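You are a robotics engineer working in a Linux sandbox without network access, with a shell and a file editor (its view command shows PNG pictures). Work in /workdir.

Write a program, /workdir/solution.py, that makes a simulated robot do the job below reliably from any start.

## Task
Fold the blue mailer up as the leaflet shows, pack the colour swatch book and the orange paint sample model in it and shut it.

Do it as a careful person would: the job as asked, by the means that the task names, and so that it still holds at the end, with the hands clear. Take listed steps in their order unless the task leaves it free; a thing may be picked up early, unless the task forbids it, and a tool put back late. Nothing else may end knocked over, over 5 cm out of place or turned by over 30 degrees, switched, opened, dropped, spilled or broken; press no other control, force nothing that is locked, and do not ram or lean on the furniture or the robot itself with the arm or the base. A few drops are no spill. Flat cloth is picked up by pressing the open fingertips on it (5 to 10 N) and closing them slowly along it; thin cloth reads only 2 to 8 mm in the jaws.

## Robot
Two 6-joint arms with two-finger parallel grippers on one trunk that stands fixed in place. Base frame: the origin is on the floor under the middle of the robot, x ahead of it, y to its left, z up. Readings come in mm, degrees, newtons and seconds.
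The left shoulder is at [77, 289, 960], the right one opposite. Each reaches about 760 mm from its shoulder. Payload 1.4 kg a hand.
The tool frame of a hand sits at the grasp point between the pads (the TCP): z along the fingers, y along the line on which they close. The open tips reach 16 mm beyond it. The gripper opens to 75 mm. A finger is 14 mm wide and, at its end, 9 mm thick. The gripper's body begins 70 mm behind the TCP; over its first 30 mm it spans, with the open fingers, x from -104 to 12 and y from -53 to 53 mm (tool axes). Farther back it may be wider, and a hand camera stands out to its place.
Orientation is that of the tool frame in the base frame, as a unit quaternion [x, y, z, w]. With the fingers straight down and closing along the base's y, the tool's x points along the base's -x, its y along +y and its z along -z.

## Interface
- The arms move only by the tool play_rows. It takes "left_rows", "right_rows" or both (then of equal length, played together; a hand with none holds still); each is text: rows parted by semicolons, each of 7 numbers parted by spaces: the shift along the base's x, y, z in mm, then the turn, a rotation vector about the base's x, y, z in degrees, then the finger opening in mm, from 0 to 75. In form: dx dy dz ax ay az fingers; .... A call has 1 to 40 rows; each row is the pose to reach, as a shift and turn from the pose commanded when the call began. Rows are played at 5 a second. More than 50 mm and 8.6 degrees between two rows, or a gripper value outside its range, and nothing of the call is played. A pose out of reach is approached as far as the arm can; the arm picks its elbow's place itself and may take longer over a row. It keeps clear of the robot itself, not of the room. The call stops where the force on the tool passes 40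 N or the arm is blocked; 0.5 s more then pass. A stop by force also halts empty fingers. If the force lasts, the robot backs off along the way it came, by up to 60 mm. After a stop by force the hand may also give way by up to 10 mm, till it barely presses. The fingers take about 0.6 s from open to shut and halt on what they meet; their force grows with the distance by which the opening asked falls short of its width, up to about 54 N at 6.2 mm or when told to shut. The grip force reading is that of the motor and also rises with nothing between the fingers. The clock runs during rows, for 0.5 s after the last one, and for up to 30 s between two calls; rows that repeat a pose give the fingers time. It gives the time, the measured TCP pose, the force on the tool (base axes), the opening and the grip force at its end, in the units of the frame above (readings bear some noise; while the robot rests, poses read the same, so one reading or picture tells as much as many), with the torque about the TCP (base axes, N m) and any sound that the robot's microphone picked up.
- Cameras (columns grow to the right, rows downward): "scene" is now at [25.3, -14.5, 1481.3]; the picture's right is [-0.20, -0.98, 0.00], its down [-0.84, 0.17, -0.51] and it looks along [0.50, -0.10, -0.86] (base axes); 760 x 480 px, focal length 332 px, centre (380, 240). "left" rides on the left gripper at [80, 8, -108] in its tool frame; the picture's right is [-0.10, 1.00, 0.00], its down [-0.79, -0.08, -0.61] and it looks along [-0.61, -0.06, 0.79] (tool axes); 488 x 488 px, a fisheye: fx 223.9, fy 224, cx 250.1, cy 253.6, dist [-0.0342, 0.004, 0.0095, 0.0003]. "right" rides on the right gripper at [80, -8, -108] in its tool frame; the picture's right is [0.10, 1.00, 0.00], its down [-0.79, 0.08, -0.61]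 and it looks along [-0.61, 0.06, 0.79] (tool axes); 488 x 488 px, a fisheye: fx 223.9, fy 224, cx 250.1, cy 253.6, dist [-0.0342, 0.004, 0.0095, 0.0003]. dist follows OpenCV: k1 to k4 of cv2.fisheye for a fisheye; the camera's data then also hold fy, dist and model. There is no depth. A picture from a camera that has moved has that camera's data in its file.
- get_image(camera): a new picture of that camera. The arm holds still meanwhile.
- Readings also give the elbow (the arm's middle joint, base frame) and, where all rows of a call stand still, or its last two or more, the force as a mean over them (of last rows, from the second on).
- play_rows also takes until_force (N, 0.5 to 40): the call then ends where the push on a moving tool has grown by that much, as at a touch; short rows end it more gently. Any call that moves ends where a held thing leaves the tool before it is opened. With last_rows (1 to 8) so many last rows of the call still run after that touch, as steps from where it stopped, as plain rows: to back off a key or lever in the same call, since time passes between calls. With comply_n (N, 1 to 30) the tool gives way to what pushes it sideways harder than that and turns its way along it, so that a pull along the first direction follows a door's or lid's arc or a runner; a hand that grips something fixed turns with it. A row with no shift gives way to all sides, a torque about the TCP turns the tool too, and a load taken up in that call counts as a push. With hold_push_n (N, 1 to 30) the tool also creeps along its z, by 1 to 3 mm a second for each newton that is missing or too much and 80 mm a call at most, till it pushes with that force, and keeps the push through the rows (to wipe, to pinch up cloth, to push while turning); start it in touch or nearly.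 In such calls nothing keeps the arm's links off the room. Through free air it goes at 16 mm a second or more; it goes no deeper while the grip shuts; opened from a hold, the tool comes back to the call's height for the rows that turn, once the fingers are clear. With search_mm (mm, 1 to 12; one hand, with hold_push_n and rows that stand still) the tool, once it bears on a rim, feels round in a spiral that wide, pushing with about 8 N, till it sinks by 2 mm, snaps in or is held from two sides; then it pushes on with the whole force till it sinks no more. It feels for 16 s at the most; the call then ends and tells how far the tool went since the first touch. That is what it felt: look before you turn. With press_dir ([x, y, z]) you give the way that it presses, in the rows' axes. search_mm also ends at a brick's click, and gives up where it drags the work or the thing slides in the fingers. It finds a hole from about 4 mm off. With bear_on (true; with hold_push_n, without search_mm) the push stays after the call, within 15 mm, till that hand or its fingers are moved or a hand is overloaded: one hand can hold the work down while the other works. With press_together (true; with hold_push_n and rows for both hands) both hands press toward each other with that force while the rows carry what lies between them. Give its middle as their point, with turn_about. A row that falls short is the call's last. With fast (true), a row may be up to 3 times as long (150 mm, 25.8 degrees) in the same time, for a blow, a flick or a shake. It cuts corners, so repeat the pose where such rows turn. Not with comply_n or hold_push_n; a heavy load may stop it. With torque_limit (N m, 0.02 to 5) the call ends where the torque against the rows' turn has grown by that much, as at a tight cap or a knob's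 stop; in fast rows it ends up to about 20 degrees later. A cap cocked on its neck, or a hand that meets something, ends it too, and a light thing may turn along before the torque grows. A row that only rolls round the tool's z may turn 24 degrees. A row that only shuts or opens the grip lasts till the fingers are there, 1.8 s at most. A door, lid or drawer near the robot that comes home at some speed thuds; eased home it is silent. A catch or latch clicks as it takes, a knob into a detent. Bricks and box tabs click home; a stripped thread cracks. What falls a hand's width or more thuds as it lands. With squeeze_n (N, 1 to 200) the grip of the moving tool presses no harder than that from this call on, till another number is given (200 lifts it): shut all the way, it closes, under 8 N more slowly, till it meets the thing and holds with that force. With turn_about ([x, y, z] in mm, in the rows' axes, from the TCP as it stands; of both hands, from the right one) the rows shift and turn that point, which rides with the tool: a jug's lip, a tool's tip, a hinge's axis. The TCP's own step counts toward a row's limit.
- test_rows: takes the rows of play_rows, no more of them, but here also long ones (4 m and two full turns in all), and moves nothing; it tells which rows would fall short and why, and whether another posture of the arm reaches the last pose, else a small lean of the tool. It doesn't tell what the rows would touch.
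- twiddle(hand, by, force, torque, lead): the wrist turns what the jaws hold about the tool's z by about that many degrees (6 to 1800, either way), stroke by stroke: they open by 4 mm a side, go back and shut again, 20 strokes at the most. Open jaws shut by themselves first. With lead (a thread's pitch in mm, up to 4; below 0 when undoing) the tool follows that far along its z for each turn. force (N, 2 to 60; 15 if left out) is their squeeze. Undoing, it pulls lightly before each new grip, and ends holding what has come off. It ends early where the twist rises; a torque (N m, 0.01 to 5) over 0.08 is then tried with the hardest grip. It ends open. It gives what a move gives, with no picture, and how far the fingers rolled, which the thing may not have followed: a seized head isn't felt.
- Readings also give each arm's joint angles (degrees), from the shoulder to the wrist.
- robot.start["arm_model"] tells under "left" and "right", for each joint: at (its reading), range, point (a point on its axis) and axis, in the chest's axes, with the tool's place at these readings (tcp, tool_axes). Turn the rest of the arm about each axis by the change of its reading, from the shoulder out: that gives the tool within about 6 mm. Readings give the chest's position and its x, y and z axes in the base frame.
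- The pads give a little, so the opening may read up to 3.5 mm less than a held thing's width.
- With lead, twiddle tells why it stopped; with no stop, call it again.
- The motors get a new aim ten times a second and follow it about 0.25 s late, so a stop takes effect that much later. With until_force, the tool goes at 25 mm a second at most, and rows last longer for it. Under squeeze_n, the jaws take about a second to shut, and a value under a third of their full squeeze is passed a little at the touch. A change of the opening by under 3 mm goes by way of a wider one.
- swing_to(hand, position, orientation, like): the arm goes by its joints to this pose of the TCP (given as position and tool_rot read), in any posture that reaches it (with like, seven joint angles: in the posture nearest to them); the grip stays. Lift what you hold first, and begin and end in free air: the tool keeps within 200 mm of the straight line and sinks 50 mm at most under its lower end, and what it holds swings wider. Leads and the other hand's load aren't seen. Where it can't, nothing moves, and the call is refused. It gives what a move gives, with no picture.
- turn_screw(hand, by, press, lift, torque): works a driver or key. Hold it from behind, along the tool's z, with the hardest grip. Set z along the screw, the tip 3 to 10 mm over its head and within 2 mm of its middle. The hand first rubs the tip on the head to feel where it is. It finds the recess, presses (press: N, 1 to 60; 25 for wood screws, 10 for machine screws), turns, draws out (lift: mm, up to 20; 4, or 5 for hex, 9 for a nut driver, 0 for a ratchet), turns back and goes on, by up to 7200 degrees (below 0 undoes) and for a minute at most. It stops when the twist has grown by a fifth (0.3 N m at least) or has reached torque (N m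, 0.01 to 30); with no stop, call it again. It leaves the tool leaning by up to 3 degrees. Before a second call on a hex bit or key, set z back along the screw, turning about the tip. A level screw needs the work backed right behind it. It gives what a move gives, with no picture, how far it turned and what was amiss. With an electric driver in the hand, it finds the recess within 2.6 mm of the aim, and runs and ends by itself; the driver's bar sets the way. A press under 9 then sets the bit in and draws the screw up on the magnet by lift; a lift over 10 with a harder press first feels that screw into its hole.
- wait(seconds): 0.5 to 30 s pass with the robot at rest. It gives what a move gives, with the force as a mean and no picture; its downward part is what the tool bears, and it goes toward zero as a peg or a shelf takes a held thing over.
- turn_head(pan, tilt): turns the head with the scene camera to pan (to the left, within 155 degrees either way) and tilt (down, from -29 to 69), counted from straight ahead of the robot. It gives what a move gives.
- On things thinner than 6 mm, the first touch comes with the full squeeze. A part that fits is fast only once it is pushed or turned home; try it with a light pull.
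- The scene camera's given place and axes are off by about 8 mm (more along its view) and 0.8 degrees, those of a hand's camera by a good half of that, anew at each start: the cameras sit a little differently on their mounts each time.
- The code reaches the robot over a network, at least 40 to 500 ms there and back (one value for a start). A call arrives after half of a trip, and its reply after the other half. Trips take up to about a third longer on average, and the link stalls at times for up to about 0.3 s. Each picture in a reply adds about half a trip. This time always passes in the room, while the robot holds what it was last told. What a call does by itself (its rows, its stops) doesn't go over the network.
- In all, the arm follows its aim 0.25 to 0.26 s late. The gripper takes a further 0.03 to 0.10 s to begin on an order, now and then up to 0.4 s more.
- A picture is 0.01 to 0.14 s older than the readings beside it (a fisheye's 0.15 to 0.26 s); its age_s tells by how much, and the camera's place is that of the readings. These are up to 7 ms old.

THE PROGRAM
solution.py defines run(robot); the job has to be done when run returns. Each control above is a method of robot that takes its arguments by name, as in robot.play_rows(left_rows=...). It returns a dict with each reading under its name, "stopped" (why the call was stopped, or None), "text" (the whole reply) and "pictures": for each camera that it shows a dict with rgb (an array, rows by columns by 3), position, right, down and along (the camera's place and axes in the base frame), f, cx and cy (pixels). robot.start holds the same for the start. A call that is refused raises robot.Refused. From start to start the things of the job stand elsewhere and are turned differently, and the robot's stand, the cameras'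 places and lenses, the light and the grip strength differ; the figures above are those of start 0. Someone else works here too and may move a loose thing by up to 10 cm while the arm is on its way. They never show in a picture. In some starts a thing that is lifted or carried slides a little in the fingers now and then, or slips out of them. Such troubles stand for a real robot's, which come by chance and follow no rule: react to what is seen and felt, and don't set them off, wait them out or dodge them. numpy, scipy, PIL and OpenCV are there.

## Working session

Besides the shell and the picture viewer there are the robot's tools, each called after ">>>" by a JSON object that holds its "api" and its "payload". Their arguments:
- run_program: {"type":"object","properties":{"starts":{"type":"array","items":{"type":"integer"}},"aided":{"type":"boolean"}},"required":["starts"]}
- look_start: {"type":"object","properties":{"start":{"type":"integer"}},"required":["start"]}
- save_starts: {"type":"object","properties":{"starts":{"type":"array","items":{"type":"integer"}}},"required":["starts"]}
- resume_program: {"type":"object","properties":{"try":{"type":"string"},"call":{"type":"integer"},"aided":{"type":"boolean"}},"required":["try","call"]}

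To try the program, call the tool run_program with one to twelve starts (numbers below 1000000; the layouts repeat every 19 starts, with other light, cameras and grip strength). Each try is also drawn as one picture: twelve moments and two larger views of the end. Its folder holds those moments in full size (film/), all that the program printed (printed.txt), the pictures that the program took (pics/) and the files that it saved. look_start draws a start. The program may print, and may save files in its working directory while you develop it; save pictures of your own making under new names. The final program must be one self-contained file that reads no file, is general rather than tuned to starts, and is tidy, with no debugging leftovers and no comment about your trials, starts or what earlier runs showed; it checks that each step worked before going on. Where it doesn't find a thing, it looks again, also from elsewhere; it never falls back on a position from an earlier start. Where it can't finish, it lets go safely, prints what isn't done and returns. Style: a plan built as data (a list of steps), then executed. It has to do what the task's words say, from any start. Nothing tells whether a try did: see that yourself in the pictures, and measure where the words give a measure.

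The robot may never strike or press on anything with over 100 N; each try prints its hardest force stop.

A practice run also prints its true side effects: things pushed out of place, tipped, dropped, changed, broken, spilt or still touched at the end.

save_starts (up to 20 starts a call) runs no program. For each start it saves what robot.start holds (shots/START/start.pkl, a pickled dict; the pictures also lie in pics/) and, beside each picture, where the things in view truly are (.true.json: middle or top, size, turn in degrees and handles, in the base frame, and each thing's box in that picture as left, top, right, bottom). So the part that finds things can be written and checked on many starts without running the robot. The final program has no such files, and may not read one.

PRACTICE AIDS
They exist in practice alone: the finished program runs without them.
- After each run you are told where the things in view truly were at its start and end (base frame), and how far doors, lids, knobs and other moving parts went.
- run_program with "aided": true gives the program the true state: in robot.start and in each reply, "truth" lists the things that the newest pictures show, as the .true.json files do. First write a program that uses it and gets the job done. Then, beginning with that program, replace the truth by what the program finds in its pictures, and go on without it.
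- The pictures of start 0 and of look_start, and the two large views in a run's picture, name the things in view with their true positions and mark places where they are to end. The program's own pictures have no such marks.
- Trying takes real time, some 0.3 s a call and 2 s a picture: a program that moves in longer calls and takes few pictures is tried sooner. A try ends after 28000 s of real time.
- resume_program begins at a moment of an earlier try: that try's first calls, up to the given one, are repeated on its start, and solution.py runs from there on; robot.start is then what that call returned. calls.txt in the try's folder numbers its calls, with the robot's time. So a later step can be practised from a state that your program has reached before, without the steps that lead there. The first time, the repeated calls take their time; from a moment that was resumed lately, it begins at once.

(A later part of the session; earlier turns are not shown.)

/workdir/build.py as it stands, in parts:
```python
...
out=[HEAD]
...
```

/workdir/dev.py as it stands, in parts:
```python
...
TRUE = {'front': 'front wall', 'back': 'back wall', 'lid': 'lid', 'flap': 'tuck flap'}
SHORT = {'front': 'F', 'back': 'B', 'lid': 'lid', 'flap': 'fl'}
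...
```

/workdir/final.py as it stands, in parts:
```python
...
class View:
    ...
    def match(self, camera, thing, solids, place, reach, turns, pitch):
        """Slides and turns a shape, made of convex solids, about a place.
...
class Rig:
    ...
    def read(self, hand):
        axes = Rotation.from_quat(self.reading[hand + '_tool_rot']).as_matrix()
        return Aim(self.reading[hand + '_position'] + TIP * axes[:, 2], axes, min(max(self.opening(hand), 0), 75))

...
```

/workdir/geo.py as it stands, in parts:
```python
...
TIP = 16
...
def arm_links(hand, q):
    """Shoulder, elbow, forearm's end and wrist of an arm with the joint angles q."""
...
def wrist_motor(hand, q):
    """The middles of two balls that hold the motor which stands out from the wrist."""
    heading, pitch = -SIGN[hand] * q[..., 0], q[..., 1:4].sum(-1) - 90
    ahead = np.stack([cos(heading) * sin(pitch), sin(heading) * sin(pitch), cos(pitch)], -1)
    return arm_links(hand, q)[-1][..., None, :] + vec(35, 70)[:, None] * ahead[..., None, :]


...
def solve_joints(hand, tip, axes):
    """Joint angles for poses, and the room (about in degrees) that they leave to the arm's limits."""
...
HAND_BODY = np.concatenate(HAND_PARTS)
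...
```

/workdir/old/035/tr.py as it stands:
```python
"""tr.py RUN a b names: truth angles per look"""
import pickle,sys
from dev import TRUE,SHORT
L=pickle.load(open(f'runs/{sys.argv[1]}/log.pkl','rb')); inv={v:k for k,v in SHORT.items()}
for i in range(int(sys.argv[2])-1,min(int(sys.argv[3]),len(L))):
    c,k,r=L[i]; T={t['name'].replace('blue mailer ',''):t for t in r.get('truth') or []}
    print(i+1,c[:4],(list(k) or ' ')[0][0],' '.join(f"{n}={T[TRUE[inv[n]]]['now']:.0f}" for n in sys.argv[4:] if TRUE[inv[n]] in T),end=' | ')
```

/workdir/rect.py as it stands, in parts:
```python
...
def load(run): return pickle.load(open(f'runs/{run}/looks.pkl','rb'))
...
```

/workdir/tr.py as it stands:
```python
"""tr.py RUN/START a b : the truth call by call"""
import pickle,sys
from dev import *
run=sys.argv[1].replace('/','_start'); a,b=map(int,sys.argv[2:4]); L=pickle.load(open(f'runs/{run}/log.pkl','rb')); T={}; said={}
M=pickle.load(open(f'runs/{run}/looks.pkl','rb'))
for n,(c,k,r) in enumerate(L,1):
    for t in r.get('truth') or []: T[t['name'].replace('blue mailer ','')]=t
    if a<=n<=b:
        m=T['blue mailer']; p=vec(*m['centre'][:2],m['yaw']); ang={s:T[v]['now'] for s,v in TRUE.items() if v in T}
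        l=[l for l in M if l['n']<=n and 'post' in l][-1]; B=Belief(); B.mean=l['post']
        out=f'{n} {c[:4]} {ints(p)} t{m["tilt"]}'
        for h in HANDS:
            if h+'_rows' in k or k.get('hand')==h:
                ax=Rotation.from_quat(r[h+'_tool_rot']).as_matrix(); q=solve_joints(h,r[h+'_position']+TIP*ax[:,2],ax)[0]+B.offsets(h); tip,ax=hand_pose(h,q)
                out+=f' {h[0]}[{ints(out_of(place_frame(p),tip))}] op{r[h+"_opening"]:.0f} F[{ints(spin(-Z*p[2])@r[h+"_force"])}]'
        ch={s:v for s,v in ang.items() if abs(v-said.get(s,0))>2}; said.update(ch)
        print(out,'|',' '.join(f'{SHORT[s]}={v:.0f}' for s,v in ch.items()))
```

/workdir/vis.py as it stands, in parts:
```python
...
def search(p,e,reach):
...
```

```bash
cd /workdir; export OMP_NUM_THREADS=1 OPENBLAS_NUM_THREADS=1; python3 - <<'E'
import pickle
L=pickle.load(open('runs/050_start176/log.pkl','rb'))
for n,(c,k,r) in enumerate(L,1):
    if 267<=n<=276:
        T={t['name']:t for t in r.get('truth') or []}
        m=T.get('blue mailer')
        print(n,c,[x for x in k if 'rows' in x],r.get('right_position'),r.get('left_position'),r.get('right_force'),m and (m['centre'],m['yaw']))
E
set -f; ./lg 050 176 'right back ear' | head -14; set +f; python3 tr.py 050/176 255 275 | cut -c1-150
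```

```text
267 play_rows ['right_rows'] [271.5, -395.3, 945.0] [437.8, 147.6, 906.0] [0.7, -0.9, 0.9] ([399.0, 89.0, 743.0], -72.0)
268 get_image [] None None None ([399.0, 89.0, 743.0], -72.0)
269 wait [] [271.5, -395.3, 944.9] [437.9, 147.6, 906.0] [0.6, -0.3, -0.1] ([399.0, 89.0, 743.0], -72.0)
270 play_rows ['right_rows'] [464.4, -153.4, 795.0] [437.9, 147.6, 906.0] [-5.8, 0.6, 0.8] ([399.0, 89.0, 743.0], -72.0)
271 get_image [] None None None ([399.0, 89.0, 743.0], -72.0)
272 play_rows ['left_rows'] [464.4, -153.7, 794.8] [436.6, 147.6, 968.2] [-2.1, 0.7, 0.0] ([395.0, 91.0, 803.0], -71.0)
273 play_rows ['right_rows'] [445.8, -106.3, 769.9] [436.6, 148.0, 968.2] [5.9, -0.5, -1.8] ([395.0, 92.0, 803.0], -71.0)
274 play_rows ['left_rows'] [445.4, -106.1, 769.7] [432.4, 152.9, 907.0] [2.0, -1.3, -0.4] ([387.0, 95.0, 746.0], -71.0)
275 play_rows ['right_rows'] [444.8, -97.4, 789.4] [432.5, 152.9, 906.9] [0.7, -2.4, -1.6] ([387.0, 95.0, 747.0], -71.0)
276 play_rows ['right_rows'] [442.1, -83.8, 812.1] [432.5, 152.9, 906.8] [5.8, -0.9, -1.6] ([387.0, 95.0, 746.0], -71.0)
# 050_start176
244 -- right back ear err[1 3 y-1] z2 t1 | rbe=88
245 == right back ear err[4 2 y0] z2 t1 | 
262 ear held r[59 -22 31] F[1 0 0] op0 err[3 0 y-1] z2 t1 | rfe=139
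266 -- right front ear err[2 0 y-1] z2 t1 | rfe=82
268 == right front ear err[3 1 y0] z2 t1 | 
284 side up r[91 -12 101] F[1 -1 0] op0 err[-1 -2 y-1] | B=85 rfe=89 ro=87 rt=5 ri=5
286 -- right outer wall z1 t1 | rfe=83 ro=45 rt=1 ri=1
287 == right outer wall err[2 1 y0] z1 t1 | 
296 pinch l[-53 59 150] F[0 -1 2] op2 | 
299 upright r[213 -21 40] F[-1 -2 0] op0 | 
313 roll 90 r[78 -15 55] F[0 -1 2] op65 | lid=4 rfe=89 ro=88 rt=98 ri=10
321 roll 160 r[80 -11 24] F[0 0 4] op23 | B=88 ri=66
322 closed r[86 -13 21] F[-2 2 14] op9 | rt=75 ri=105
255 play 399 89 -72 t1 r[110 -22 26] op0 F[1 2 -2] | F=87 B=90 lfe=89 lbe=90 lo=90 lt=83 li=96 rfe=54 rbe=88
256 play 399 89 -72 t1 r[100 -17 27] op0 F[2 -2 1] | rfe=71
257 play 399 89 -72 t1 r[95 -16 28] op0 F[2 -3 1] | rfe=81
258 play 399 89 -72 t1 r[84 -15 28] op0 F[1 -2 1] | rfe=99
259 play 399 89 -72 t1 r[75 -10 29] op0 F[1 -2 0] | rfe=110
260 play 399 89 -72 t1 r[66 -14 29] op0 F[2 -2 -1] | rfe=124
261 play 399 89 -72 t1 r[57 -21 30] op0 F[2 1 0] | rfe=139 rbe=91
262 wait 399 89 -72 t1 | rbe=88
263 play 399 89 -72 t1 r[68 -18 25] op0 F[0 1 -1] | rfe=129
264 play 399 89 -72 t1 r[88 -15 28] op0 F[-0 2 -1] | rfe=96
265 play 399 89 -72 t1 r[161 -31 54] op0 F[-1 1 -2] | rfe=82
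266 get_ 399 89 -72 t1 | 
267 play 399 89 -72 t1 r[425 -272 187] op0 F[1 0 1] | 
268 get_ 399 89 -72 t1 | 
269 wait 399 89 -72 t1 | 
270 play 399 89 -72 t1 r[238 -14 37] op0 F[-2 -5 1] | 
271 get_ 399 89 -72 t1 | 
272 play 395 91 -71 t2 l[-33 56 212] op2 F[0 -1 -2] | 
273 play 395 92 -71 t2 r[193 -16 14] op0 F[2 5 -2] | 
274 play 387 95 -71 t5 l[-34 59 150] op2 F[-3 1 9] | ro=10 rt=7 ri=6
275 play 387 95 -71 t5 r[190 -7 34] op0 F[2 -0 -2] | ro=16 rt=10 ri=9
```

```bash
cd /workdir; export OMP_NUM_THREADS=1 OPENBLAS_NUM_THREADS=1; sed -n '/^class Site/,$p' eye.py; grep -n "HAND_BODY" geo.py; sed -n '/^def arm_parts/,/^def /p' geo.py; sed -n '/^def wrist_motor/,/^def /p' geo.py; python3 - <<'E'
from dev import *
L=pickle.load(open('runs/050_start176/log.pkl','rb'))
r=L[269][2]; h='right'
ax=Rotation.from_quat(r[h+'_tool_rot']).as_matrix(); tip=r[h+'_position']+TIP*ax[:,2]
print(ax.round(2),tip)
P=HAND_BODY@ax.T+tip
print(P[np.argsort(P[:,2])[:6]])
print(L[269][1]['right_rows'][-400:])
E
```

```text
class Site(NamedTuple):
    """The room on the table, in x from its front edge to what stands at its back, and the middle of the tray."""
    front: float
    back: float
    tray: np.ndarray

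    def crowding(self, angles, places):
        """For each place of the mailer, how far it reaches beyond that room."""
        outlines = {name: into(matrix, PANELS[name].corners) for name, matrix in panel_frames(angles).items()}
        points = np.concatenate(list(outlines.values()))
        whole, base, low = (at_places(places, part) for part in (points, outlines['base'], points[points[:, 2] < 30]))
        on_tray = TRAY_HALF - abs(low[..., :2] - self.tray).max(2).min(1)
        return np.maximum([whole[..., 0].max(1) + 8 - self.back, STAND_FRONT + 10 - whole[..., 0].min(1),
                           self.front + 5 - base[..., 0].min(1), on_tray, .6 * (on_tray + 18)], 0).sum(0)

    def support(self, places, way):
        """For each place of the mailer, the room that the table's edge leaves to a fingertip that stands on it."""
        return (at_places(places, way.at[None])[:, 0, 0] - self.front - 6) / 2


def find_site(view, camera, frames, tray):
    xs = np.arange(150, 860, 4.)
    cells = np.stack(np.broadcast_arrays(xs[:, None], np.arange(-60, 440, 4.), TABLE), -1)
    light, blue, hidden = (sample(image, view.project(camera, cells)) for image in (view.light, view.blue, view.hidden))
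    rough = ndimage.maximum_filter(light, 3) - ndimage.minimum_filter(light, 3) > .22 * light
    known = (hidden == 0) & (np.linalg.norm(cells[..., :2] - tray, axis=2) > 1.25 * TRAY_HALF)
    known &= card_distance(cells.reshape(-1, 3), frames).reshape(known.shape) > 14
    taken, middle = known & (rough | (light < .5) | (abs(blue) > .2 * light)), frames['base'][0, 3]
    front = xs[(xs < middle) & (taken.sum(1) > .5 * known.sum(1))].max(initial=xs[0])
    return Site(front, xs[(xs > middle + 60) & (taken.sum(1) > 5)].min(initial=xs[-1]), tray)
184:HAND_BODY = np.concatenate(HAND_PARTS)
def arm_parts(hand, q, gap):
    """The parts of an arm from the fingers up, each as points whose hull holds it."""
    (tip, axes), links, ball = hand_pose(hand, q), arm_links(hand, q), 60 * unit(lattice([(-1, 1)] * 3, 1))
    fingers = finger_points(gap, 12)
    parts = [fingers[side * fingers[:, 1] >= 0] for side in (1, -1)] + HAND_PARTS
    motor = np.concatenate([middle + ball * MOTOR_RADIUS / 60 for middle in wrist_motor(hand, q)])
    return [part @ axes.T + tip for part in parts] + [np.r_[a + ball, b + ball] for a, b in zip(links, links[1:])] + [motor]


def tool_axes(along, closing):
def wrist_motor(hand, q):
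    """The middles of two balls that hold the motor which stands out from the wrist."""
    heading, pitch = -SIGN[hand] * q[..., 0], q[..., 1:4].sum(-1) - 90
    ahead = np.stack([cos(heading) * sin(pitch), sin(heading) * sin(pitch), cos(pitch)], -1)
    return arm_links(hand, q)[-1][..., None, :] + vec(35, 70)[:, None] * ahead[..., None, :]


def hand_pose(hand, q):
[[-1.  -0.2 -0.2]
 [-0.3  0.6  0.7]
 [ 0.   0.8 -0.7]] [ 461.  -141.8  784.6]
[[ 588.  -210.3  798.8]
 [ 565.6 -216.5  799.2]
 [ 543.2 -222.6  799.6]
 [ 520.9 -228.8  799.9]
 [ 498.5 -234.9  800.3]
 [ 476.1 -241.1  800.7]]
;131.26 85.33 -46.08 22.20 -3.00 20.91 0.00;147.66 105.26 -58.52 25.95 -3.31 24.03 0.00;161.86 126.45 -72.11 29.73 -3.58 27.03 0.00;173.66 148.68 -86.75 33.52 -3.80 29.90 0.00;182.92 171.72 -102.34 37.32 -3.97 32.63 0.00;189.49 195.32 -118.75 41.14 -4.10 35.20 0.00;193.26 219.21 -135.85 44.97 -4.19 37.63 0.00;194.18 243.12 -153.50 48.80 -4.24 39.89 0.00;194.18 243.12 -153.50 48.80 -4.24 39.89 0.00
```

```bash
cd /workdir; export OMP_NUM_THREADS=1 OPENBLAS_NUM_THREADS=1; grep -n "MOTOR_RADIUS =\|HAND_PARTS =" -A3 geo.py | head -12; python3 - <<'E'
from dev import *
L=pickle.load(open('runs/050_start176/log.pkl','rb'))
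for n in (269,272):
    r=L[n][2]; h='right'
    ax=Rotation.from_quat(r[h+'_tool_rot']).as_matrix(); tip=r[h+'_position']+TIP*ax[:,2]
    q=solve_joints(h,tip,ax)[0]
    print(wrist_motor(h,q), np.array(arm_links(h,q)))
E
ls runs/050_start176/pics | sed -n 1,200p | tr '\n' ' ' | cut -c1-900; ls runs/050_start176/film
```

```text
93:UPPER_ARM, FOREARM, WRIST_LINK, ELBOW_BEND, MOTOR_RADIUS = 264, 252.24, 74, 13.77, 38
94-JOINT_RANGE = vec([-148, 173], [-88, 118], [2, 175], [-88, 88], [2, 178], [-118, 118])
95-JOINT_STIFFNESS = vec(80, 80, 80, 10, 10, 10) * 1000 * RAD ** 2  # N mm per square degree
96-STAND_FRONT, STAND_TOP, CHEST = 155, 880, vec(0, 0, 960)
--
182:HAND_PARTS = [lattice(part, 28) for part in (  # the gripper's body, the wrist and the camera
183-    [(-104, 12), (-53, 53), (-86, -116)], [(-80, -8), (-36, 36), (-116, -220)], [(12, 104), (-22, 22), (-110, -150)])]
184-HAND_BODY = np.concatenate(HAND_PARTS)
185-
[[ 575.9 -260.2  894.7]
 [ 609.8 -257.6  886.7]] [[  79.9 -298.5  960. ]
 [ 322.8 -279.7 1061.8]
 [ 558.9 -261.5  974.8]
 [ 541.9 -262.8  902.8]]
[[ 562.4 -205.9  871.6]
 [ 596.3 -199.5  865.8]] [[  79.7 -296.3  960. ]
 [ 318.6 -251.6 1063. ]
 [ 540.4 -210.   950.3]
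 [ 528.4 -212.3  877.3]]
000_left.json 000_left.png 000_right.json 000_right.png 000_scene.json 000_scene.png 006_scene.json 006_scene.png 008_scene.json 008_scene.png 010_scene.json 010_scene.png 012_right.json 012_right.png 016_left.json 016_left.png 019_scene.json 019_scene.png 023_left.json 023_left.png 039_left.json 039_left.png 041_left.json 041_left.png 053_left.json 053_left.png 056_left.json 056_left.png 070_scene.json 070_scene.png 078_left.json 078_left.png 082_right.json 082_right.png 108_right.json 108_right.png 112_scene.json 112_scene.png 115_right.json 115_right.png 125_scene.json 125_scene.png 130_left.json 130_left.png 149_left.json 149_left.png 150_scene.json 150_scene.png 158_right.json 158_right.png 163_left.json 163_left.png 182_left.json 182_left.png 183_scene.json 183_scene.png 186_left.json 186_left.png 202_left.json 202_left.png 203_scene.json 203_scene.png 212_right.json 212_right.png 
00_0s.png
01_85s.png
02_212s.png
03_487s.png
04_597s.png
05_643s.png
06_701s.png
07_712s.png
08_765s.png
09_777s.png
10_820s.png
11_895s.png
```

```bash
cd /workdir; export OMP_NUM_THREADS=1 OPENBLAS_NUM_THREADS=1; cat > dist.py <<'E'
import pickle,glob,re,numpy as np
N=0
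for d in sorted(glob.glob('runs/*_start*')):
    try: L=pickle.load(open(d+'/log.pkl','rb')); txt=open(d+'/log.txt').read()
    except Exception: continue
    if 'resumed' in txt: continue
    T={}; out=[]; seen=False; low=False; H=[np.array([0,0,2000.])]*2; lifted=set()
    for n,e in enumerate(L,1):
        r=e[-1]
        if not isinstance(r,dict): continue
        before=H
        if 'left_position' in r: H=[np.array(r[h+'_position']) for h in ('left','right')]
        low|=min(h[2] for h in H)<775
        for t in r.get('truth') or []:
            nm=t['name']
            if not any(w in nm for w in ('swatch','paint sample')) and nm!='blue mailer': continue
            seen=True
            p=np.array([*t['centre'],t['yaw']])
            if p[2]>770: lifted.add(nm)
            if nm in T and np.linalg.norm((p-T[nm][0])[:2])>12 and nm not in lifted:
                near=min(np.linalg.norm(h-p[:3]) for h in H+before)
                if (near>55 if nm!='blue mailer' else not low): out.append((n,T[nm][1],nm[:6],np.int32(T[nm][0]).tolist(),np.int32(p).tolist(),int(near)))
            T[nm]=p,n
    N+=seen
    if out: print(d[5:],out[:2])
print(N)
E
timeout 500 python3 dist.py | cut -c1-200 | tail -30
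```

```text
030_start24 [(127, 126, 'colour', [511, -297, 752, -150], [517, -310, 752, -154], 293), (127, 126, 'orange', [470, -233, 753, -145], [481, -243, 753, -149], 250)]
034_start31 [(124, 123, 'orange', [529, -110, 753, 149], [544, -120, 753, 142], 256)]
035_start25 [(222, 221, 'colour', [475, -230, 752, -91], [474, -243, 752, -89], 269), (222, 221, 'orange', [399, -232, 753, -86], [398, -246, 753, -84], 285)]
035_start27 [(157, 156, 'colour', [315, -107, 752, 8], [298, -114, 752, 13], 241), (157, 156, 'orange', [328, -182, 753, 13], [317, -187, 753, 18], 298)]
039_start69 [(340, 339, 'orange', [530, -110, 753, 149], [514, -135, 753, 149], 63)]
040_start109 [(245, 244, 'colour', [502, -77, 752, -67], [505, -89, 752, -66], 253), (245, 244, 'orange', [434, -110, 753, -62], [436, -123, 753, -61], 277)]
041_start106 [(23, 22, 'orange', [460, -160, 753, 147], [448, -165, 753, 152], 247)]
041_start108 [(67, 66, 'colour', [466, -165, 752, -146], [457, -180, 752, -138], 336), (67, 66, 'orange', [422, -103, 753, -141], [404, -124, 753, -133], 353)]
041_start110 [(136, 135, 'orange', [342, 11, 753, 109], [342, -7, 753, 105], 274)]
041_start97 [(307, 306, 'colour', [461, -184, 752, -60], [459, -156, 752, -55], 59), (307, 306, 'orange', [396, -224, 753, -55], [398, -201, 753, -50], 123)]
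050_start176 [(270, 269, 'orange', [466, -227, 753, -143], [492, -244, 753, -153], 103), (458, 457, 'orange', [530, -284, 753, -147], [520, -266, 753, -146], 67)]
166
```

```bash
cd /workdir; export OMP_NUM_THREADS=1 OPENBLAS_NUM_THREADS=1; sed -i 's/if (near>55 if nm/if (near<=55 if nm/' dist.py; timeout 500 python3 dist.py | cut -c1-200 | tail -30; python3 tr.py 039/69 336 346 | cut -c1-120; grep -h "picked" runs/04[1-9]*/log.txt runs/050*/log.txt | grep -o 'op[0-9]*' | sort | uniq -c; grep -h " down " runs/04[1-9]*/log.txt runs/050*/log.txt | sed 's/.*\[[-0-9]* [-0-9]* \([-0-9]*\)\] F.*/\1/' | sort -n | uniq -c | tr '\n' ';'
```

```text
039_start69 [(343, 342, 'orange', [518, -135, 753, 149], [542, -105, 753, 149], 31)]
043_start130 [(421, 420, 'orange', [620, -195, 753, 96], [635, -193, 753, 97], 27), (459, 458, 'orange', [635, -193, 753, 97], [651, -193, 753, 97], 27)]
050_start176 [(349, 348, 'orange', [492, -244, 753, -153], [501, -257, 753, -152], 35), (351, 350, 'orange', [503, -259, 753, -152], [496, -248, 753, -152], 43)]
166
     52 op35
      7 op36
      2 op37
      8 op38
      8 op39
     31 op40
      9 op41
      2 1;      4 2;     19 3;     13 4;     20 5;     11 6;     14 7;      4 8;      6 9;      6 10;      4 11;      5 12;      4 13;      1 14;      5 15;      4 16;      2 17;      1 18;      4 19;      2 67;      1 72;      1 73;      1 74;      3 79;      1 80;      1 82;Traceback (most recent call last):
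  File "/workdir/tr.py", line 10, in <module>
    l=[l for l in M if l['n']<=n and 'post' in l][-1]; B=Belief(); B.mean=l['post']
      ~~~~~~~~~~~~~~~~~~~~~~~~~~~~~~~~~~~~~~~~~~~^^^^
IndexError: list index out of range
```

```bash
cd /workdir; export OMP_NUM_THREADS=1 OPENBLAS_NUM_THREADS=1; cat > rl.py <<'E'
import sys,glob,re
for d in sorted(sum([glob.glob(f'runs/{r}_start*') for r in sys.argv[1:]],[])):
    try: txt=open(d+'/log.txt').read().split('\n')
    except Exception: continue
    st={}; out=''
    for l in txt:
        if '|' in l: st.update({k:int(v) for k,v in re.findall(r'(\w+)=(-?\d+)',l.split('|')[1])})
        m=re.match(r'\d+ (roll 90|roll 160|closed|stroke) ([lr])\[(\S+) (\S+) (\S+)\]',l)
        if m:
            s=m.group(2)
            if m.group(1)=='roll 90': out+=f' ## {s} {abs(int(m.group(3)))},{m.group(5)} o{st.get(s+"o")}'
            out+=f' {st.get(s+"t")}/{st.get(s+"i")}'
        if 'SOUND' in l and out and not out.endswith('*'): out+='*'
    print(d[5:].replace('_start','/'),out[:150])
E
python3 rl.py 043 046 050
```

```text
043/115  ## l 75,66 o85 88/10 88/78* 80/100 ## r 69,55 o87 96/11 96/64 68/112 71/109* 88/92
043/116  ## l 76,62 o84 93/10 99/61 75/105* 88/92 ## r 74,60 o87 93/10 98/61* 84/97*
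043/117  ## l 76,62 o83 93/11 98/62 69/111* 85/95 ## r 73,58 o86 94/12 88/76 69/111* 83/97
043/119  ## l 81,61 o88 92/10 98/62 76/104* 89/91 ## r 77,57 o87 96/10 90/74 78/102* 90/90
043/120  ## l 79,62 o85 94/11 98/62 72/109* 81/100 ## r 75,60 o86 94/10 94/68 70/110 76/104* 81/100
043/122  ## l 75,65 o84 88/10 84/83 77/104 77/104* 81/100 ## r 69,59 o90 88/13 92/71 70/110 80/100*
043/123  ## l 77,62 o86 92/10 98/61 75/106* 81/99 ## r 70,58 o88 94/10 98/61* 82/99
043/125  ## l 77,63 o84 91/10 98/62 69/112* 93/88 ## r 73,61 o90 90/10 98/62 69/111* 81/99
043/127  ## l 74,64 o84 90/10 96/65 76/104* 81/99
043/129  ## l 74,61 o84 93/10 98/61* 84/96 ## r 73,59 o88 95/9 98/63 75/105* 90/91
043/130  ## l 76,66 o86 87/10 99/60* 83/98 ## r 76,57 o87 95/10 98/62 70/110* 81/99
043/132  ## l 76,60 o89 93/10 98/62* 83/98 ## r 67,61 o86 90/13 97/64 74/106* 87/94
046/135  ## l 75,62 o84 93/10 97/62 69/111* 88/92 ## r 74,59 o87 93/11 99/61 69/111 77/103 77/103 77/103*
046/140  ## l 74,63 o83 92/10 98/62 73/108* 89/91 ## r 69,59 o90 92/10 98/63 70/110 77/104 80/101* 80/101
046/141  ## l 76,66 o85 88/10 99/60 78/103* 84/96 ## r 74,55 o88 96/11 96/62 70/110* 89/92
046/143  ## l 77,66 o86 90/10 84/83 71/109* 90/91 ## r 72,59 o87 92/11 98/62 70/111 70/111 79/102* 79/102
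046/145  ## l 82,65 o88 83/16 90/73 78/103 78/103 78/103* 78/103 ## r 72,64 o90 85/13 92/71* 81/99
046/146  ## l 79,65 o86 84/13 97/62 69/111* 84/96 ## r 75,56 o89 96/10 91/73 76/104* 83/98
046/147  ## l 75,63 o82 92/12 98/62 70/110 70/110 76/104 76/104 ## r 72,64 o90 86/13 92/70 69/111* 86/94
046/148  ## l 73,63 o88 87/10 87/75* 81/99 ## r 78,59 o88 91/10 99/60* 86/94
046/149  ## l 73,60 o86 93/10 99/60 72/108* 88/92 ## r 78,60 o87 95/10 98/62 71/109* 91/89
046/150  ## l 70,62 o88 88/10 98/62 74/107* 89/92 ## r 75,57 o89 95/10 98/62 69/111 69/111* 84/96
046/152  ## l 78,58 o87 95/10 99/60 70/111* 87/94 ## r 74,62 o86 91/11 98/63 68/112* 80/100
046/158  ## l 76,60 o87 94/10 98/61 69/111* 89/91 ## r 74,60 o87 93/10 97/64 69/111* 89/91
050/172  ## l 76,65 o82 91/10 98/62 78/102* 85/96 ## r 71,57 o90 94/10 98/62 80/101* 83/97
050/174  ## l 78,62 o86 92/9 98/62 77/104* 85/95 ## r 67,59 o88 92/10 87/78 73/107* 82/99
050/176  ## l 77,63 o83 93/10 84/83* 84/97 ## r 78,55 o88 98/10 98/66 75/105* 81/99
050/178  ## l 76,63 o87 90/10 96/64 69/111* 91/89 ## r 70,56 o88 96/10 98/63 68/112* 83/96
050/181  ## l 78,63 o86 92/9 98/62 69/111* 94/86 ## r 73,59 o86 94/11 89/75 69/111 78/102*
050/183  ## l 80,63 o87 85/16 85/82 70/110* 82/99 ## r 71,60 o89 93/10 96/65* 82/98
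050/186  ## l 73,59 o87 94/10 98/61 69/111* 86/94 ## r 75,58 o88 94/10 97/63 78/102 81/99 92/88 92/88
050/189  ## l 77,61 o90 91/9 91/74 76/104* 81/99 ## r 71,58 o87 95/11 95/64 73/107* 81/99
050/192  ## l 79,61 o87 88/15 99/61 73/107* 94/86 ## r 73,59 o88 96/10 96/62 70/110* 80/100
050/199  ## l 78,64 o87 73/30 57/106 57/122 51/122 58/122 58/122 ## l 76,64 o52 40/73 ## l 80,61 o50 40/73 ## l 78,62 o47 40/75 ## l 76,62 o46 40/76
050/201  ## l 78,62 o84 93/10 99/60 71/109* 80/100 ## r 73,57 o88 95/10 98/62 70/110 70/110 78/102* 82/99
050/220 
```

```bash
cd /workdir; export OMP_NUM_THREADS=1 OPENBLAS_NUM_THREADS=1; python3 tr.py 050/199 170 203 | cut -c1-130; python3 tr.py 050/176 299 324 | cut -c1-130; sed -n '/^PANELS/,/^CREASES/p;/^def side_panels/,/^$/p' geo.py | head -40
```

```text
170 play 346 120 -102 t0 r[37 87 147] op2 F[-0 1 2] | F=74 B=75 lfe=86 lbe=85 lo=39 rfe=-8
171 play 346 120 -102 t0 r[37 62 150] op2 F[-1 1 7] | B=84 lid=2
172 play 346 120 -102 t0 l[-215 -12 32] op0 F[0 -1 1] | 
173 get_ 346 120 -102 t0 | 
174 play 346 120 -102 t0 l[-183 -10 30] op0 F[-4 3 -2] | 
175 play 346 120 -102 t0 l[-167 -10 58] op0 F[-1 1 -2] | lo=47
176 play 346 120 -102 t0 l[-154 -8 76] op0 F[-1 2 0] | lo=57
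177 play 346 120 -102 t0 l[-135 -8 88] op0 F[-1 3 -1] | lo=67
178 play 346 120 -102 t0 l[-114 -10 96] op0 F[-3 3 0] | lbe=87 lo=78 lt=2
179 play 346 120 -102 t0 l[-93 -10 99] op0 F[-3 2 -0] | lfe=90 lbe=90 lo=90 li=2
180 play 345 120 -101 t0 l[-82 -8 100] op0 F[-4 3 -1] | lbe=92 lt=11 li=8
181 play 345 119 -101 t0 l[-73 -9 97] op0 F[-5 -2 -1] | lfe=95 lbe=107 lt=21 li=12
182 play 345 119 -101 t0 l[-71 -7 93] op52 F[-0 -2 2] | lbe=102 lt=45
183 play 345 119 -101 t0 l[-70 -7 82] op58 F[-0 -2 2] | lfe=92 lbe=89 lt=61
184 play 345 119 -101 t0 l[-73 -6 74] op63 F[0 -2 3] | lo=87 lt=72 li=15
185 play 345 119 -101 t0 l[-74 -6 65] op65 F[-0 -0 2] | li=28
186 play 345 119 -101 t0 r[38 49 150] op2 F[-1 1 8] | B=88 li=30
187 get_ 346 119 -101 t0 | 
188 play 346 119 -102 t0 l[-75 -11 53] op65 F[-1 -1 3] | lfe=94 lt=69 li=46
189 play 346 119 -102 t0 l[-71 -6 47] op63 F[1 -0 3] | lfe=92 li=54
190 play 346 120 -102 t0 l[-69 -2 41] op55 F[1 0 2] | lfe=88 li=62
191 play 346 120 -102 t0 l[-69 -3 34] op45 F[1 -2 3] | lt=66 li=72
192 play 346 119 -102 t0 l[-73 -3 27] op34 F[1 -0 3] | lt=61 li=89
193 play 346 119 -102 t0 l[-77 -4 24] op23 F[-0 0 4] | lo=90 lt=57 li=106
194 play 345 119 -101 t0 l[-83 -6 19] op9 F[2 -3 14] | li=122
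195 play 339 123 -101 t5 l[-77 -3 29] op18 F[-1 2 -0] | B=90 lid=5 lt=46
196 play 335 124 -106 t0 l[-81 -12 9] op14 F[1 -0 9] | F=76 B=82 fl=3 lt=51
197 play 335 125 -107 t0 l[-82 -14 8] op8 F[2 3 6] | lid=3 lt=57
198 play 336 124 -103 t5 l[-79 -17 21] op15 F[-1 0 -1] | B=87 lid=7 lt=50
199 play 335 123 -106 t0 l[-83 -24 8] op9 F[-0 -1 11] | lid=-3 lt=58
200 play 335 123 -106 t0 l[-84 -24 8] op8 F[-0 -1 12] | 
201 play 338 121 -104 t7 l[-80 -11 26] op15 F[0 0 -1] | B=91 lid=6 lt=52
202 play 337 123 -106 t0 l[-83 -21 11] op9 F[1 -3 11] | F=79 lid=-6 lt=60
203 play 337 123 -106 t0 l[-83 -21 11] op9 F[-0 -1 12] | li=120
299 get_ 388 82 -78 t0 | F=87 B=86 lfe=89 lbe=89 lo=90 lt=83 li=96 rfe=83 rbe=88 ro=45
300 play 388 82 -78 t0 r[180 -12 39] op0 F[-0 -2 0] | 
301 play 388 82 -78 t0 r[165 -10 60] op0 F[0 0 0] | ro=47
302 play 388 82 -78 t0 r[150 -11 78] op0 F[1 3 0] | rfe=85 ro=58
303 play 388 82 -78 t0 r[132 -11 90] op0 F[0 2 -2] | ro=67 rt=2
304 play 388 82 -78 t0 r[113 -11 96] op0 F[-1 4 -0] | rfe=88 ro=77 ri=2
305 play 388 82 -78 t0 r[95 -13 99] op0 F[1 -2 0] | ro=88
306 play 388 82 -78 t0 r[83 -13 99] op0 F[5 -4 0] | rfe=90 ro=90 rt=10 ri=8
307 play 388 82 -78 t0 r[73 -14 96] op0 F[6 -3 1] | rt=27 ri=12
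308 play 388 83 -78 t0 r[73 -11 93] op52 F[1 -0 2] | rt=51
309 play 388 83 -78 t0 r[70 -11 83] op58 F[1 -3 2] | rt=67
310 play 388 83 -78 t0 r[72 -7 76] op64 F[3 -4 2] | rt=78
311 play 388 83 -78 t0 r[73 -9 64] op65 F[1 -1 2] | ro=88 rt=97
312 play 389 83 -78 t0 l[-54 48 149] op2 F[-0 2 7] | lid=4
313 get_ 389 83 -78 t0 | 
314 play 389 83 -77 t0 r[77 -15 55] op64 F[0 -0 2] | ri=10
315 play 389 83 -77 t0 r[75 -12 50] op63 F[0 -0 3] | ri=14
316 play 389 83 -77 t0 r[72 -10 42] op54 F[-0 -0 3] | ri=23
317 play 389 83 -77 t0 r[71 -9 35] op46 F[-0 -2 2] | ri=33
318 play 389 83 -77 t0 r[77 -10 29] op37 F[-1 -1 1] | ri=47
319 play 389 83 -77 t0 r[79 -9 29] op26 F[1 -1 1] | ri=59
320 play 389 83 -77 t0 l[-54 49 148] op2 F[-0 3 7] | ro=90 ri=64
321 play 389 83 -77 t0 r[79 -12 24] op23 F[-0 0 4] | 
322 play 389 83 -77 t0 r[86 -14 21] op9 F[-1 2 14] | rt=75 ri=105
323 play 389 83 -77 t0 r[87 -17 25] op15 F[-1 1 -1] | rt=80 ri=100
324 play 389 83 -77 t0 r[86 -23 20] op9 F[-0 0 20] | 
PANELS = mailer_panels()
CREASES = list(PANELS)[1:]
```

```bash
cd /workdir; export OMP_NUM_THREADS=1 OPENBLAS_NUM_THREADS=1; cat > rl2.py <<'E'
import sys,glob,re,pickle
from dev import TRUE,SHORT
for d in sorted(sum([glob.glob(f'runs/{r}_start*') for r in sys.argv[1:]],[])):
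    try: txt=open(d+'/log.txt').read(); L=pickle.load(open(d+'/log.pkl','rb'))
    except Exception: continue
    marks={}
    for tag in ('over','== front wall','side up l','upright l','roll 90 l','roll 160 l'):
        m=re.search(r'^(\d+) '+tag,txt,re.M)
        if m: marks[int(m.group(1))]=tag
    T={}; out=''; mx=0
    for n,(c,k,r) in enumerate(L,1):
        for t in r.get('truth') or []: T[t['name'].replace('blue mailer ','')]=t
        if n in marks:
            a={SHORT[s]:T[v]['now'] for s,v in TRUE.items() if v in T}
            out+=f" {marks[n][:7]} F{a['F']:.0f}"+(f" B{a['B']:.0f} fe{a['lfe']:.0f} be{a['lbe']:.0f} {a['lt']:.0f}/{a['li']:.0f}" if 'roll' in marks[n] else '')
    print(d[5:].replace('_start','/'),out[:150])
E
python3 rl2.py 046 050; sed -n '/^def mailer_panels/,/^PANELS/p' geo.py
```

```text
046/135  over F147 == fron F80 side up F91 upright F87 roll 90 F87 B90 fe89 be89 93/10 roll 16 F87 B90 fe90 be90 97/62
046/140  over F147 == fron F80 side up F91 upright F87 roll 90 F87 B88 fe89 be89 92/10 roll 16 F87 B88 fe89 be89 98/62
046/141  over F148 == fron F80 side up F91 upright F88 roll 90 F88 B89 fe89 be89 88/10 roll 16 F88 B89 fe90 be90 99/60
046/143  over F146 == fron F80 side up F91 upright F86 roll 90 F86 B90 fe89 be89 90/10 roll 16 F86 B90 fe89 be89 84/83
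046/145  over F144 == fron F80 side up F89 upright F82 roll 90 F82 B90 fe89 be89 83/16 roll 16 F84 B90 fe90 be90 90/73
046/146  over F148 == fron F82 side up F90 upright F87 roll 90 F86 B89 fe89 be89 84/13 roll 16 F86 B90 fe90 be90 97/62
046/147  over F146 == fron F81 side up F90 upright F86 roll 90 F85 B90 fe88 be89 92/12 roll 16 F86 B90 fe89 be90 98/62
046/148  over F148 == fron F81 side up F90 upright F86 roll 90 F86 B91 fe89 be89 87/10 roll 16 F86 B91 fe89 be89 89/75
046/149  over F147 == fron F82 side up F91 upright F87 roll 90 F86 B89 fe89 be89 93/10 roll 16 F86 B89 fe90 be90 99/60
046/150  over F148 == fron F82 side up F90 upright F88 roll 90 F88 B88 fe89 be89 88/10 roll 16 F88 B89 fe89 be89 98/62
046/152  over F146 == fron F81 side up F91 upright F86 roll 90 F86 B89 fe89 be89 95/10 roll 16 F86 B89 fe90 be90 99/60
046/158  over F145 == fron F80 side up F90 upright F86 roll 90 F85 B89 fe89 be89 94/10 roll 16 F86 B90 fe90 be90 98/61
050/172  over F148 == fron F82 side up F90 upright F88 roll 90 F87 B89 fe88 be89 91/10 roll 16 F87 B89 fe90 be90 98/62
050/174  over F147 == fron F82 side up F89 upright F86 roll 90 F86 B89 fe89 be89 92/9 roll 16 F86 B89 fe90 be90 98/62
050/176  over F147 == fron F81 side up F89 upright F86 roll 90 F86 B91 fe88 be89 93/10 roll 16 F86 B91 fe89 be89 84/83
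050/178  over F147 == fron F80 side up F89 upright F87 roll 90 F87 B88 fe89 be89 90/10 roll 16 F87 B88 fe90 be90 96/64
050/181  over F147 == fron F81 side up F90 upright F87 roll 90 F86 B89 fe89 be89 92/9 roll 16 F86 B89 fe90 be90 98/62
050/183  over F146 == fron F81 side up F89 upright F83 roll 90 F83 B90 fe89 be89 85/16 roll 16 F85 B90 fe89 be89 84/82
050/186  over F148 == fron F83 side up F90 upright F87 roll 90 F86 B90 fe89 be89 94/10 roll 16 F86 B90 fe90 be90 98/61
050/189  over F146 == fron F80 side up F90 upright F85 roll 90 F85 B88 fe89 be89 91/9 roll 16 F86 B88 fe89 be89 89/74
050/192  over F148 == fron F81 side up F89 upright F87 roll 90 F86 B88 fe89 be89 88/15 roll 16 F86 B88 fe90 be90 99/61
050/199  over F146 == fron F83 side up F89 upright F74 roll 90 F74 B88 fe92 be89 73/30 roll 16 F75 B88 fe90 be89 57/106
050/201  over F148 == fron F81 side up F90 upright F87 roll 90 F87 B89 fe89 be89 93/10 roll 16 F87 B89 fe90 be90 99/60
050/220  over F146 == fron F80 side up F90
def mailer_panels():
    def both(*half):
        return np.r_[vec(*half), vec(*half)[::-1] * (-1, 1)]

    panels = {
        'base': Panel('', 0 * X, 0 * X, both((88.3, -51.5), (88.3, 51.5))),
        'front': Panel('base', -51.5 * Y, -Y, both((.1, -102), (7, -105), (10, -112.3), (85, -112.3), (85, -51.5))),
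        'back': Panel('base', 51.5 * Y, Y, both((85, 51.5), (85, 112.4))),
        'lid': Panel('back', 112.4 * Y, Y, both((77, 112.4), (77, 212))),
        'flap': Panel('lid', 212 * Y, Y, both((72, 212), (72, 252), (67, 264), (55, 269)))}
    ear = vec((85, 54), (127, 54), (131, 58), (131, 96), (105, 109), (85, 112))
    for side in HANDS:
        for name, parent, crease, outline in (
                ('front ear', 'front', 85, ear * (1, -1)),
                ('back ear', 'back', 85, ear),
                ('outer', 'base', 88.3, vec((88.3, -52), (149.4, -52), (149.4, 52), (88.3, 52))),
                ('top', side + ' outer', 149.4, vec((149.4, -49), (156.3, -48.5), (156.3, 48.5), (149.4, 49))),
                ('inner', side + ' top', 156.3, vec((156.3, -48.5), (213.5, -45.5), (213.5, -11), (216.5, -9),
                                                    (216.5, 9), (213.5, 11), (213.5, 45.5), (156.3, 48.5))),
                ('wing', 'lid', 77, vec((77, 113.5), (85, 114.5), (97, 120), (113, 135), (128, 160), (128, 189),
                                        (77, 208)))):
            s = -SIGN[side]
            panels[f'{side} {name}'] = Panel(parent, s * crease * X, s * X, outline * (s, 1))
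    return panels


PANELS = mailer_panels()
```

```bash
cd /workdir; export OMP_NUM_THREADS=1 OPENBLAS_NUM_THREADS=1; sed -n '/^class Hinge/,$p' geo.py; sed -n '/^def solve_joints/,/^def /p' geo.py; grep -h -A1 "TROUBLE" runs/04[1-9]*/log.txt runs/050*/log.txt | grep -v "^--" | paste - - | sed 's/:[0-9]*//g' | sort | uniq -c | sort -rn | cut -c1-170
```

```text
class Hinge:
    """Poses of a hand that points at a crease, with its fingers closing across the card."""

    def __init__(self, name, along, slant=0, flip=1, angles=None):
        panel = PANELS[name]
        parent = panel_frames(angles or {})[panel.parent] if panel.parent != 'base' else np.eye(4)
        line = np.abs(np.cross(panel.outward, Z))
        self.name, self.along, self.slant, self.flip, self.angles = name, along, slant, flip, angles or {}
        self.origin = into(parent, panel.crease + along * line)
        self.out, self.up, self.line = (parent[:3, :3] @ v for v in (panel.outward, Z, line))
        self.width = np.sort((panel.outline - panel.crease[:2]) @ panel.outward[:2])[-4 if 'inner' in name else -1]
        self.corner = 6.7 * abs(sin(slant))  # how far the corner of a slanted fingertip leads its middle

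    def __eq__(self, other):
        return all(getattr(self, key) == getattr(other, key) for key in ('name', 'along', 'slant', 'flip'))

    def at(self, angles):
        """The same hold, with the creases at other angles."""
        return Hinge(self.name, self.along, self.slant, self.flip, angles)

    def depth(self, radius):
        """How far fingers that pinch at this radius have to draw back to be free of the panel."""
        if self.name == 'lid':  # the fingers come in over the flap's corner or over a wing
            return ((72 if abs(self.slant) < 50 else 120) + 10 - abs(self.along)) / sin(abs(self.slant))
        return (self.width - radius) / cos(self.slant)

    def way(self, out, up, angle, gap, press=0, pad=0):
        """pad +1 places the finger on the side of the panel's inner face, -1 the other one."""
        radial, normal = cos(angle) * self.out + sin(angle) * self.up, cos(angle) * self.up - sin(angle) * self.out
        axes = tool_axes(-cos(self.slant) * radial - sin(self.slant) * self.line, self.flip * normal)
        return Way(self.origin + out * self.out + up * self.up, axes, gap, press, self.flip * pad)

    def grip(self, angle, radius, gap=0, press=0):
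        return self.way(radius * cos(angle), radius * sin(angle), angle, gap, press)
def solve_joints(hand, tip, axes):
    """Joint angles for poses, and the room (about in degrees) that they leave to the arm's limits."""
    s, wrist = SIGN[hand], tip + axes @ WRIST
    reach = wrist - arm_root(hand)
    heading = np.arctan2(reach[..., 1], reach[..., 0])
    c, n, m = np.cos(heading)[..., None], np.sin(heading)[..., None], axes @ DOWN
    ahead, across = c * m[..., 0, :] + n * m[..., 1, :], c * m[..., 1, :] - n * m[..., 0, :]
    pitch = np.arctan2(ahead[..., 2], m[..., 2, 2]) + np.pi
    r = np.hypot(reach[..., 0], reach[..., 1]) - 20 - WRIST_LINK * np.sin(pitch)
    z = reach[..., 2] - WRIST_LINK * np.cos(pitch)
    stretch = (r * r + z * z - UPPER_ARM ** 2 - FOREARM ** 2) / (2 * UPPER_ARM * FOREARM)
    bend = np.arccos(np.clip(stretch, -1, 1))
    shoulder = np.arctan2(r, z) - np.arctan2(FOREARM * np.sin(bend), UPPER_ARM + FOREARM * np.cos(bend))
    elbow = bend + ELBOW_BEND * RAD
    q = np.stack([-s * heading, shoulder, elbow, pitch - shoulder - elbow,
                  np.pi / 2 - s * np.arcsin(np.clip(across[..., 2], -1, 1)),
                  s * np.arctan2(across[..., 0], across[..., 1])], -1) / RAD
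    room = np.minimum(q - JOINT_RANGE[:, 0], JOINT_RANGE[:, 1] - q).min(-1)
    room = np.minimum(room, .7 * (q[..., 2] - 32) - 200 * np.maximum(stretch - 1, 0))
    links, camera = arm_links(hand, q), tip + axes @ vec(80, 0, -136)
    upper, offset = unit(links[1] - links[0]), camera - links[0]
    offset = offset - upper * np.maximum((offset * upper).sum(-1, keepdims=True), 0)
    room = np.minimum(room, (np.linalg.norm(offset, axis=-1) - 74) / 2.5)
    room = np.minimum(room, (np.linalg.norm(tip + axes @ vec(-46, 0, -101) - arm_root(hand), axis=-1) - 150) / 2.5)
    for point, radius in ((links[1], 145), (wrist, 192)):
        room = np.minimum(room, (np.linalg.norm(point - CHEST, axis=-1) - radius) / 2.5)
    for point, radius in ((wrist, 58), (links[2], 58), (camera, 40), (tip + axes @ vec(-90, 0, -101), 55),
                          (tip - 75 * axes[..., 2], 55)):
        gap = np.hypot(np.maximum(point[..., 0] - STAND_FRONT, 0), np.maximum(point[..., 2] - STAND_TOP, 0))
        room = np.minimum(room, (gap - radius) / 2.5)
    return q, room


def jacobian(hand, q, offset):
      8 TROUBLE ['pack', 'pick']	swatch book the book is not in the right hand
      6 TROUBLE ['roll_side', 'settle', 'pinch']	left inner wall a pose is out of the right arm's reach
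      5 TROUBLE ['shut', 'tuck']	lid the lid does not come down
      5 TROUBLE ['shut', 'tuck', 'pinch_ridge']	lid the left camera does not find the mailer where it should be
      5 TROUBLE ['shut', 'tuck', 'break_lid']	lid the right camera does not find the mailer where it should be
      5 TROUBLE ['pack', 'pick', 'travel']	swatch book a pose is out of the right arm's reach
      5 TROUBLE ['pack', 'look', 'look']	swatch book the right camera does not find the mailer where it should be
      5 TROUBLE ['fold_wing', 'settle']	right wing there is no place at which the hands reach the work
      4 TROUBLE ['shut', 'tuck', 'break_lid']	lid the left arm has no way there
      4 TROUBLE ['roll_side']	left inner wall the left wall has slipped off the finger
      4 TROUBLE ['roll_side', 'look', 'look']	left inner wall the left camera does not find the mailer where it should be
      3 TROUBLE ['shut', 'tuck', 'break_lid']	lid the left camera does not find the mailer where it should be
      3 TROUBLE ['pack', 'pick']	paint sample the model is not in the right hand
      3 TROUBLE ['fold_front', 'take']	front wall the front panel stays flat
      3 TROUBLE ['fold_ear', 'settle', 'pinch']	left back ear a pose is out of the right arm's reach
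      2 TROUBLE ['set_back', 'settle', 'let_go']	back wall upright a pose is out of the right arm's reach
      2 TROUBLE ['pack', 'settle']	paint sample there is no place at which the hands reach the work
      2 TROUBLE ['fold_front', 'slide', 'go']	front wall stopped in row 15 (left hand) the force on the tool passed its limit at 40 N (the readings are from after the sto
      2 TROUBLE ['fold_ear', 'settle', 'pinch']	right back ear the left hand missed the lid panel
      1 TROUBLE ['shut', 'tuck', 'pinch_ridge']	lid the right camera does not find the mailer where it should be
      1 TROUBLE ['shut', 'tuck', 'look']	lid the right camera does not find the mailer where it should be
      1 TROUBLE ['shut', 'tuck', 'look']	lid the left camera does not find the mailer where it should be
      1 TROUBLE ['shut', 'tuck', 'break_lid']	lid the right arm fell short in row 3 (row 3 the arm would meet the other arm; short by 5.0 mm and 1.0 degrees)
      1 TROUBLE ['shut', 'tuck', 'break_lid']	lid the right arm fell short in row 2 (row 2 the arm would meet the other arm; short by 27.0 mm and 5.0 degrees)
      1 TROUBLE ['shut', 'tuck', 'break_lid']	lid the right arm fell short in row 1 (row 1 the arm would meet the other arm; short by 4.0 mm and 1.0 degrees)
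      1 TROUBLE ['set_back', 'swing_lid', 'bend']	back wall upright the right arm fell short in row 18 (row 18 the arm would meet the robot's body; short by 7.0 mm and 3.
      1 TROUBLE ['roll_side', 'settle', 'pinch']	left inner wall the right camera does not find the mailer where it should be
      1 TROUBLE ['raise_side', 'look', 'look']	right outer wall the mailer is not where it should be
      1 TROUBLE ['pack', 'travel', 'play']	swatch book the right arm fell short in row 19 (row 19 the arm would meet the robot's body; short by 5.0 mm and 1.0 degrees)
      1 TROUBLE ['pack', 'travel', 'play']	paint sample the right hand has lost what it held
      1 TROUBLE ['pack', 'travel', 'play']	paint sample the left arm fell short in row 21 (row 21 the arm would meet the robot's body; short by 10.0 mm and 2.0 degrees)
      1 TROUBLE ['pack', 'travel', 'play']	paint sample the left arm fell short in row 20 (row 20 the arm would meet the robot's body; short by 15.0 mm and 2.0 degrees)
      1 TROUBLE ['pack', 'pick', 'go']	swatch book the right hand has lost what it held
      1 TROUBLE ['pack', 'look', 'look']	swatch book the mailer is not where it should be
      1 TROUBLE ['pack', 'look', 'look']	paint sample the mailer is not where it should be
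      1 TROUBLE ['pack', 'ease', 'go']	swatch book stopped in row 5 (right hand) the arm was blocked (forearm on something outside); the commanded pose is now the measure
      1 TROUBLE ['fold_front', 'take', 'lift_edge']	front wall stopped in row 3 (left hand) the force on the tool passed its limit at 40 N (the readings are from after th
      1 TROUBLE ['fold_front', 'take', 'lift_edge']	front wall stopped in row 2 (left hand) the force on the tool passed its limit at 40 N (the readings are from after th
      1 TROUBLE ['fold_front', 'take', 'lift_edge']	front wall stopped in row 17 (right hand) the arm was blocked (hand on something outside); the commanded pose is now t
      1 TROUBLE ['fold_front', 'slide', 'go']	front wall stopped in row 14 (left hand) the force on the tool passed its limit at 40 N (the readings are from after the sto
      1 TROUBLE ['fold_ear', 'settle', 'let_go']	right back ear a pose is out of the right arm's reach
      1 TROUBLE ['fold_ear', 'look', 'look']	right back ear the right camera does not find the mailer where it should be
      1 TROUBLE ['fold_ear', 'hold_side', 'settle']	left front ear the right arm fell short in row 14 (row 14 the arm would meet the robot's body; short by 4.0 mm and 2.0
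      1 TROUBLE ['fold_back', 'let_go', 'bend']	back wall the left hand has lost what it held
      1    TROUBLE 2 stopped in row 3 (right hand) the arm was blocked (hand on something  [-1.87, 1.19, 23.9]	old again
      1    TROUBLE 0 stopped in row 20 (right hand) the arm was blocked (hand on something None	centre24
      1    TROUBLE 0 stopped in row 19 (right hand) the arm was blocked (hand on something None	creep
```

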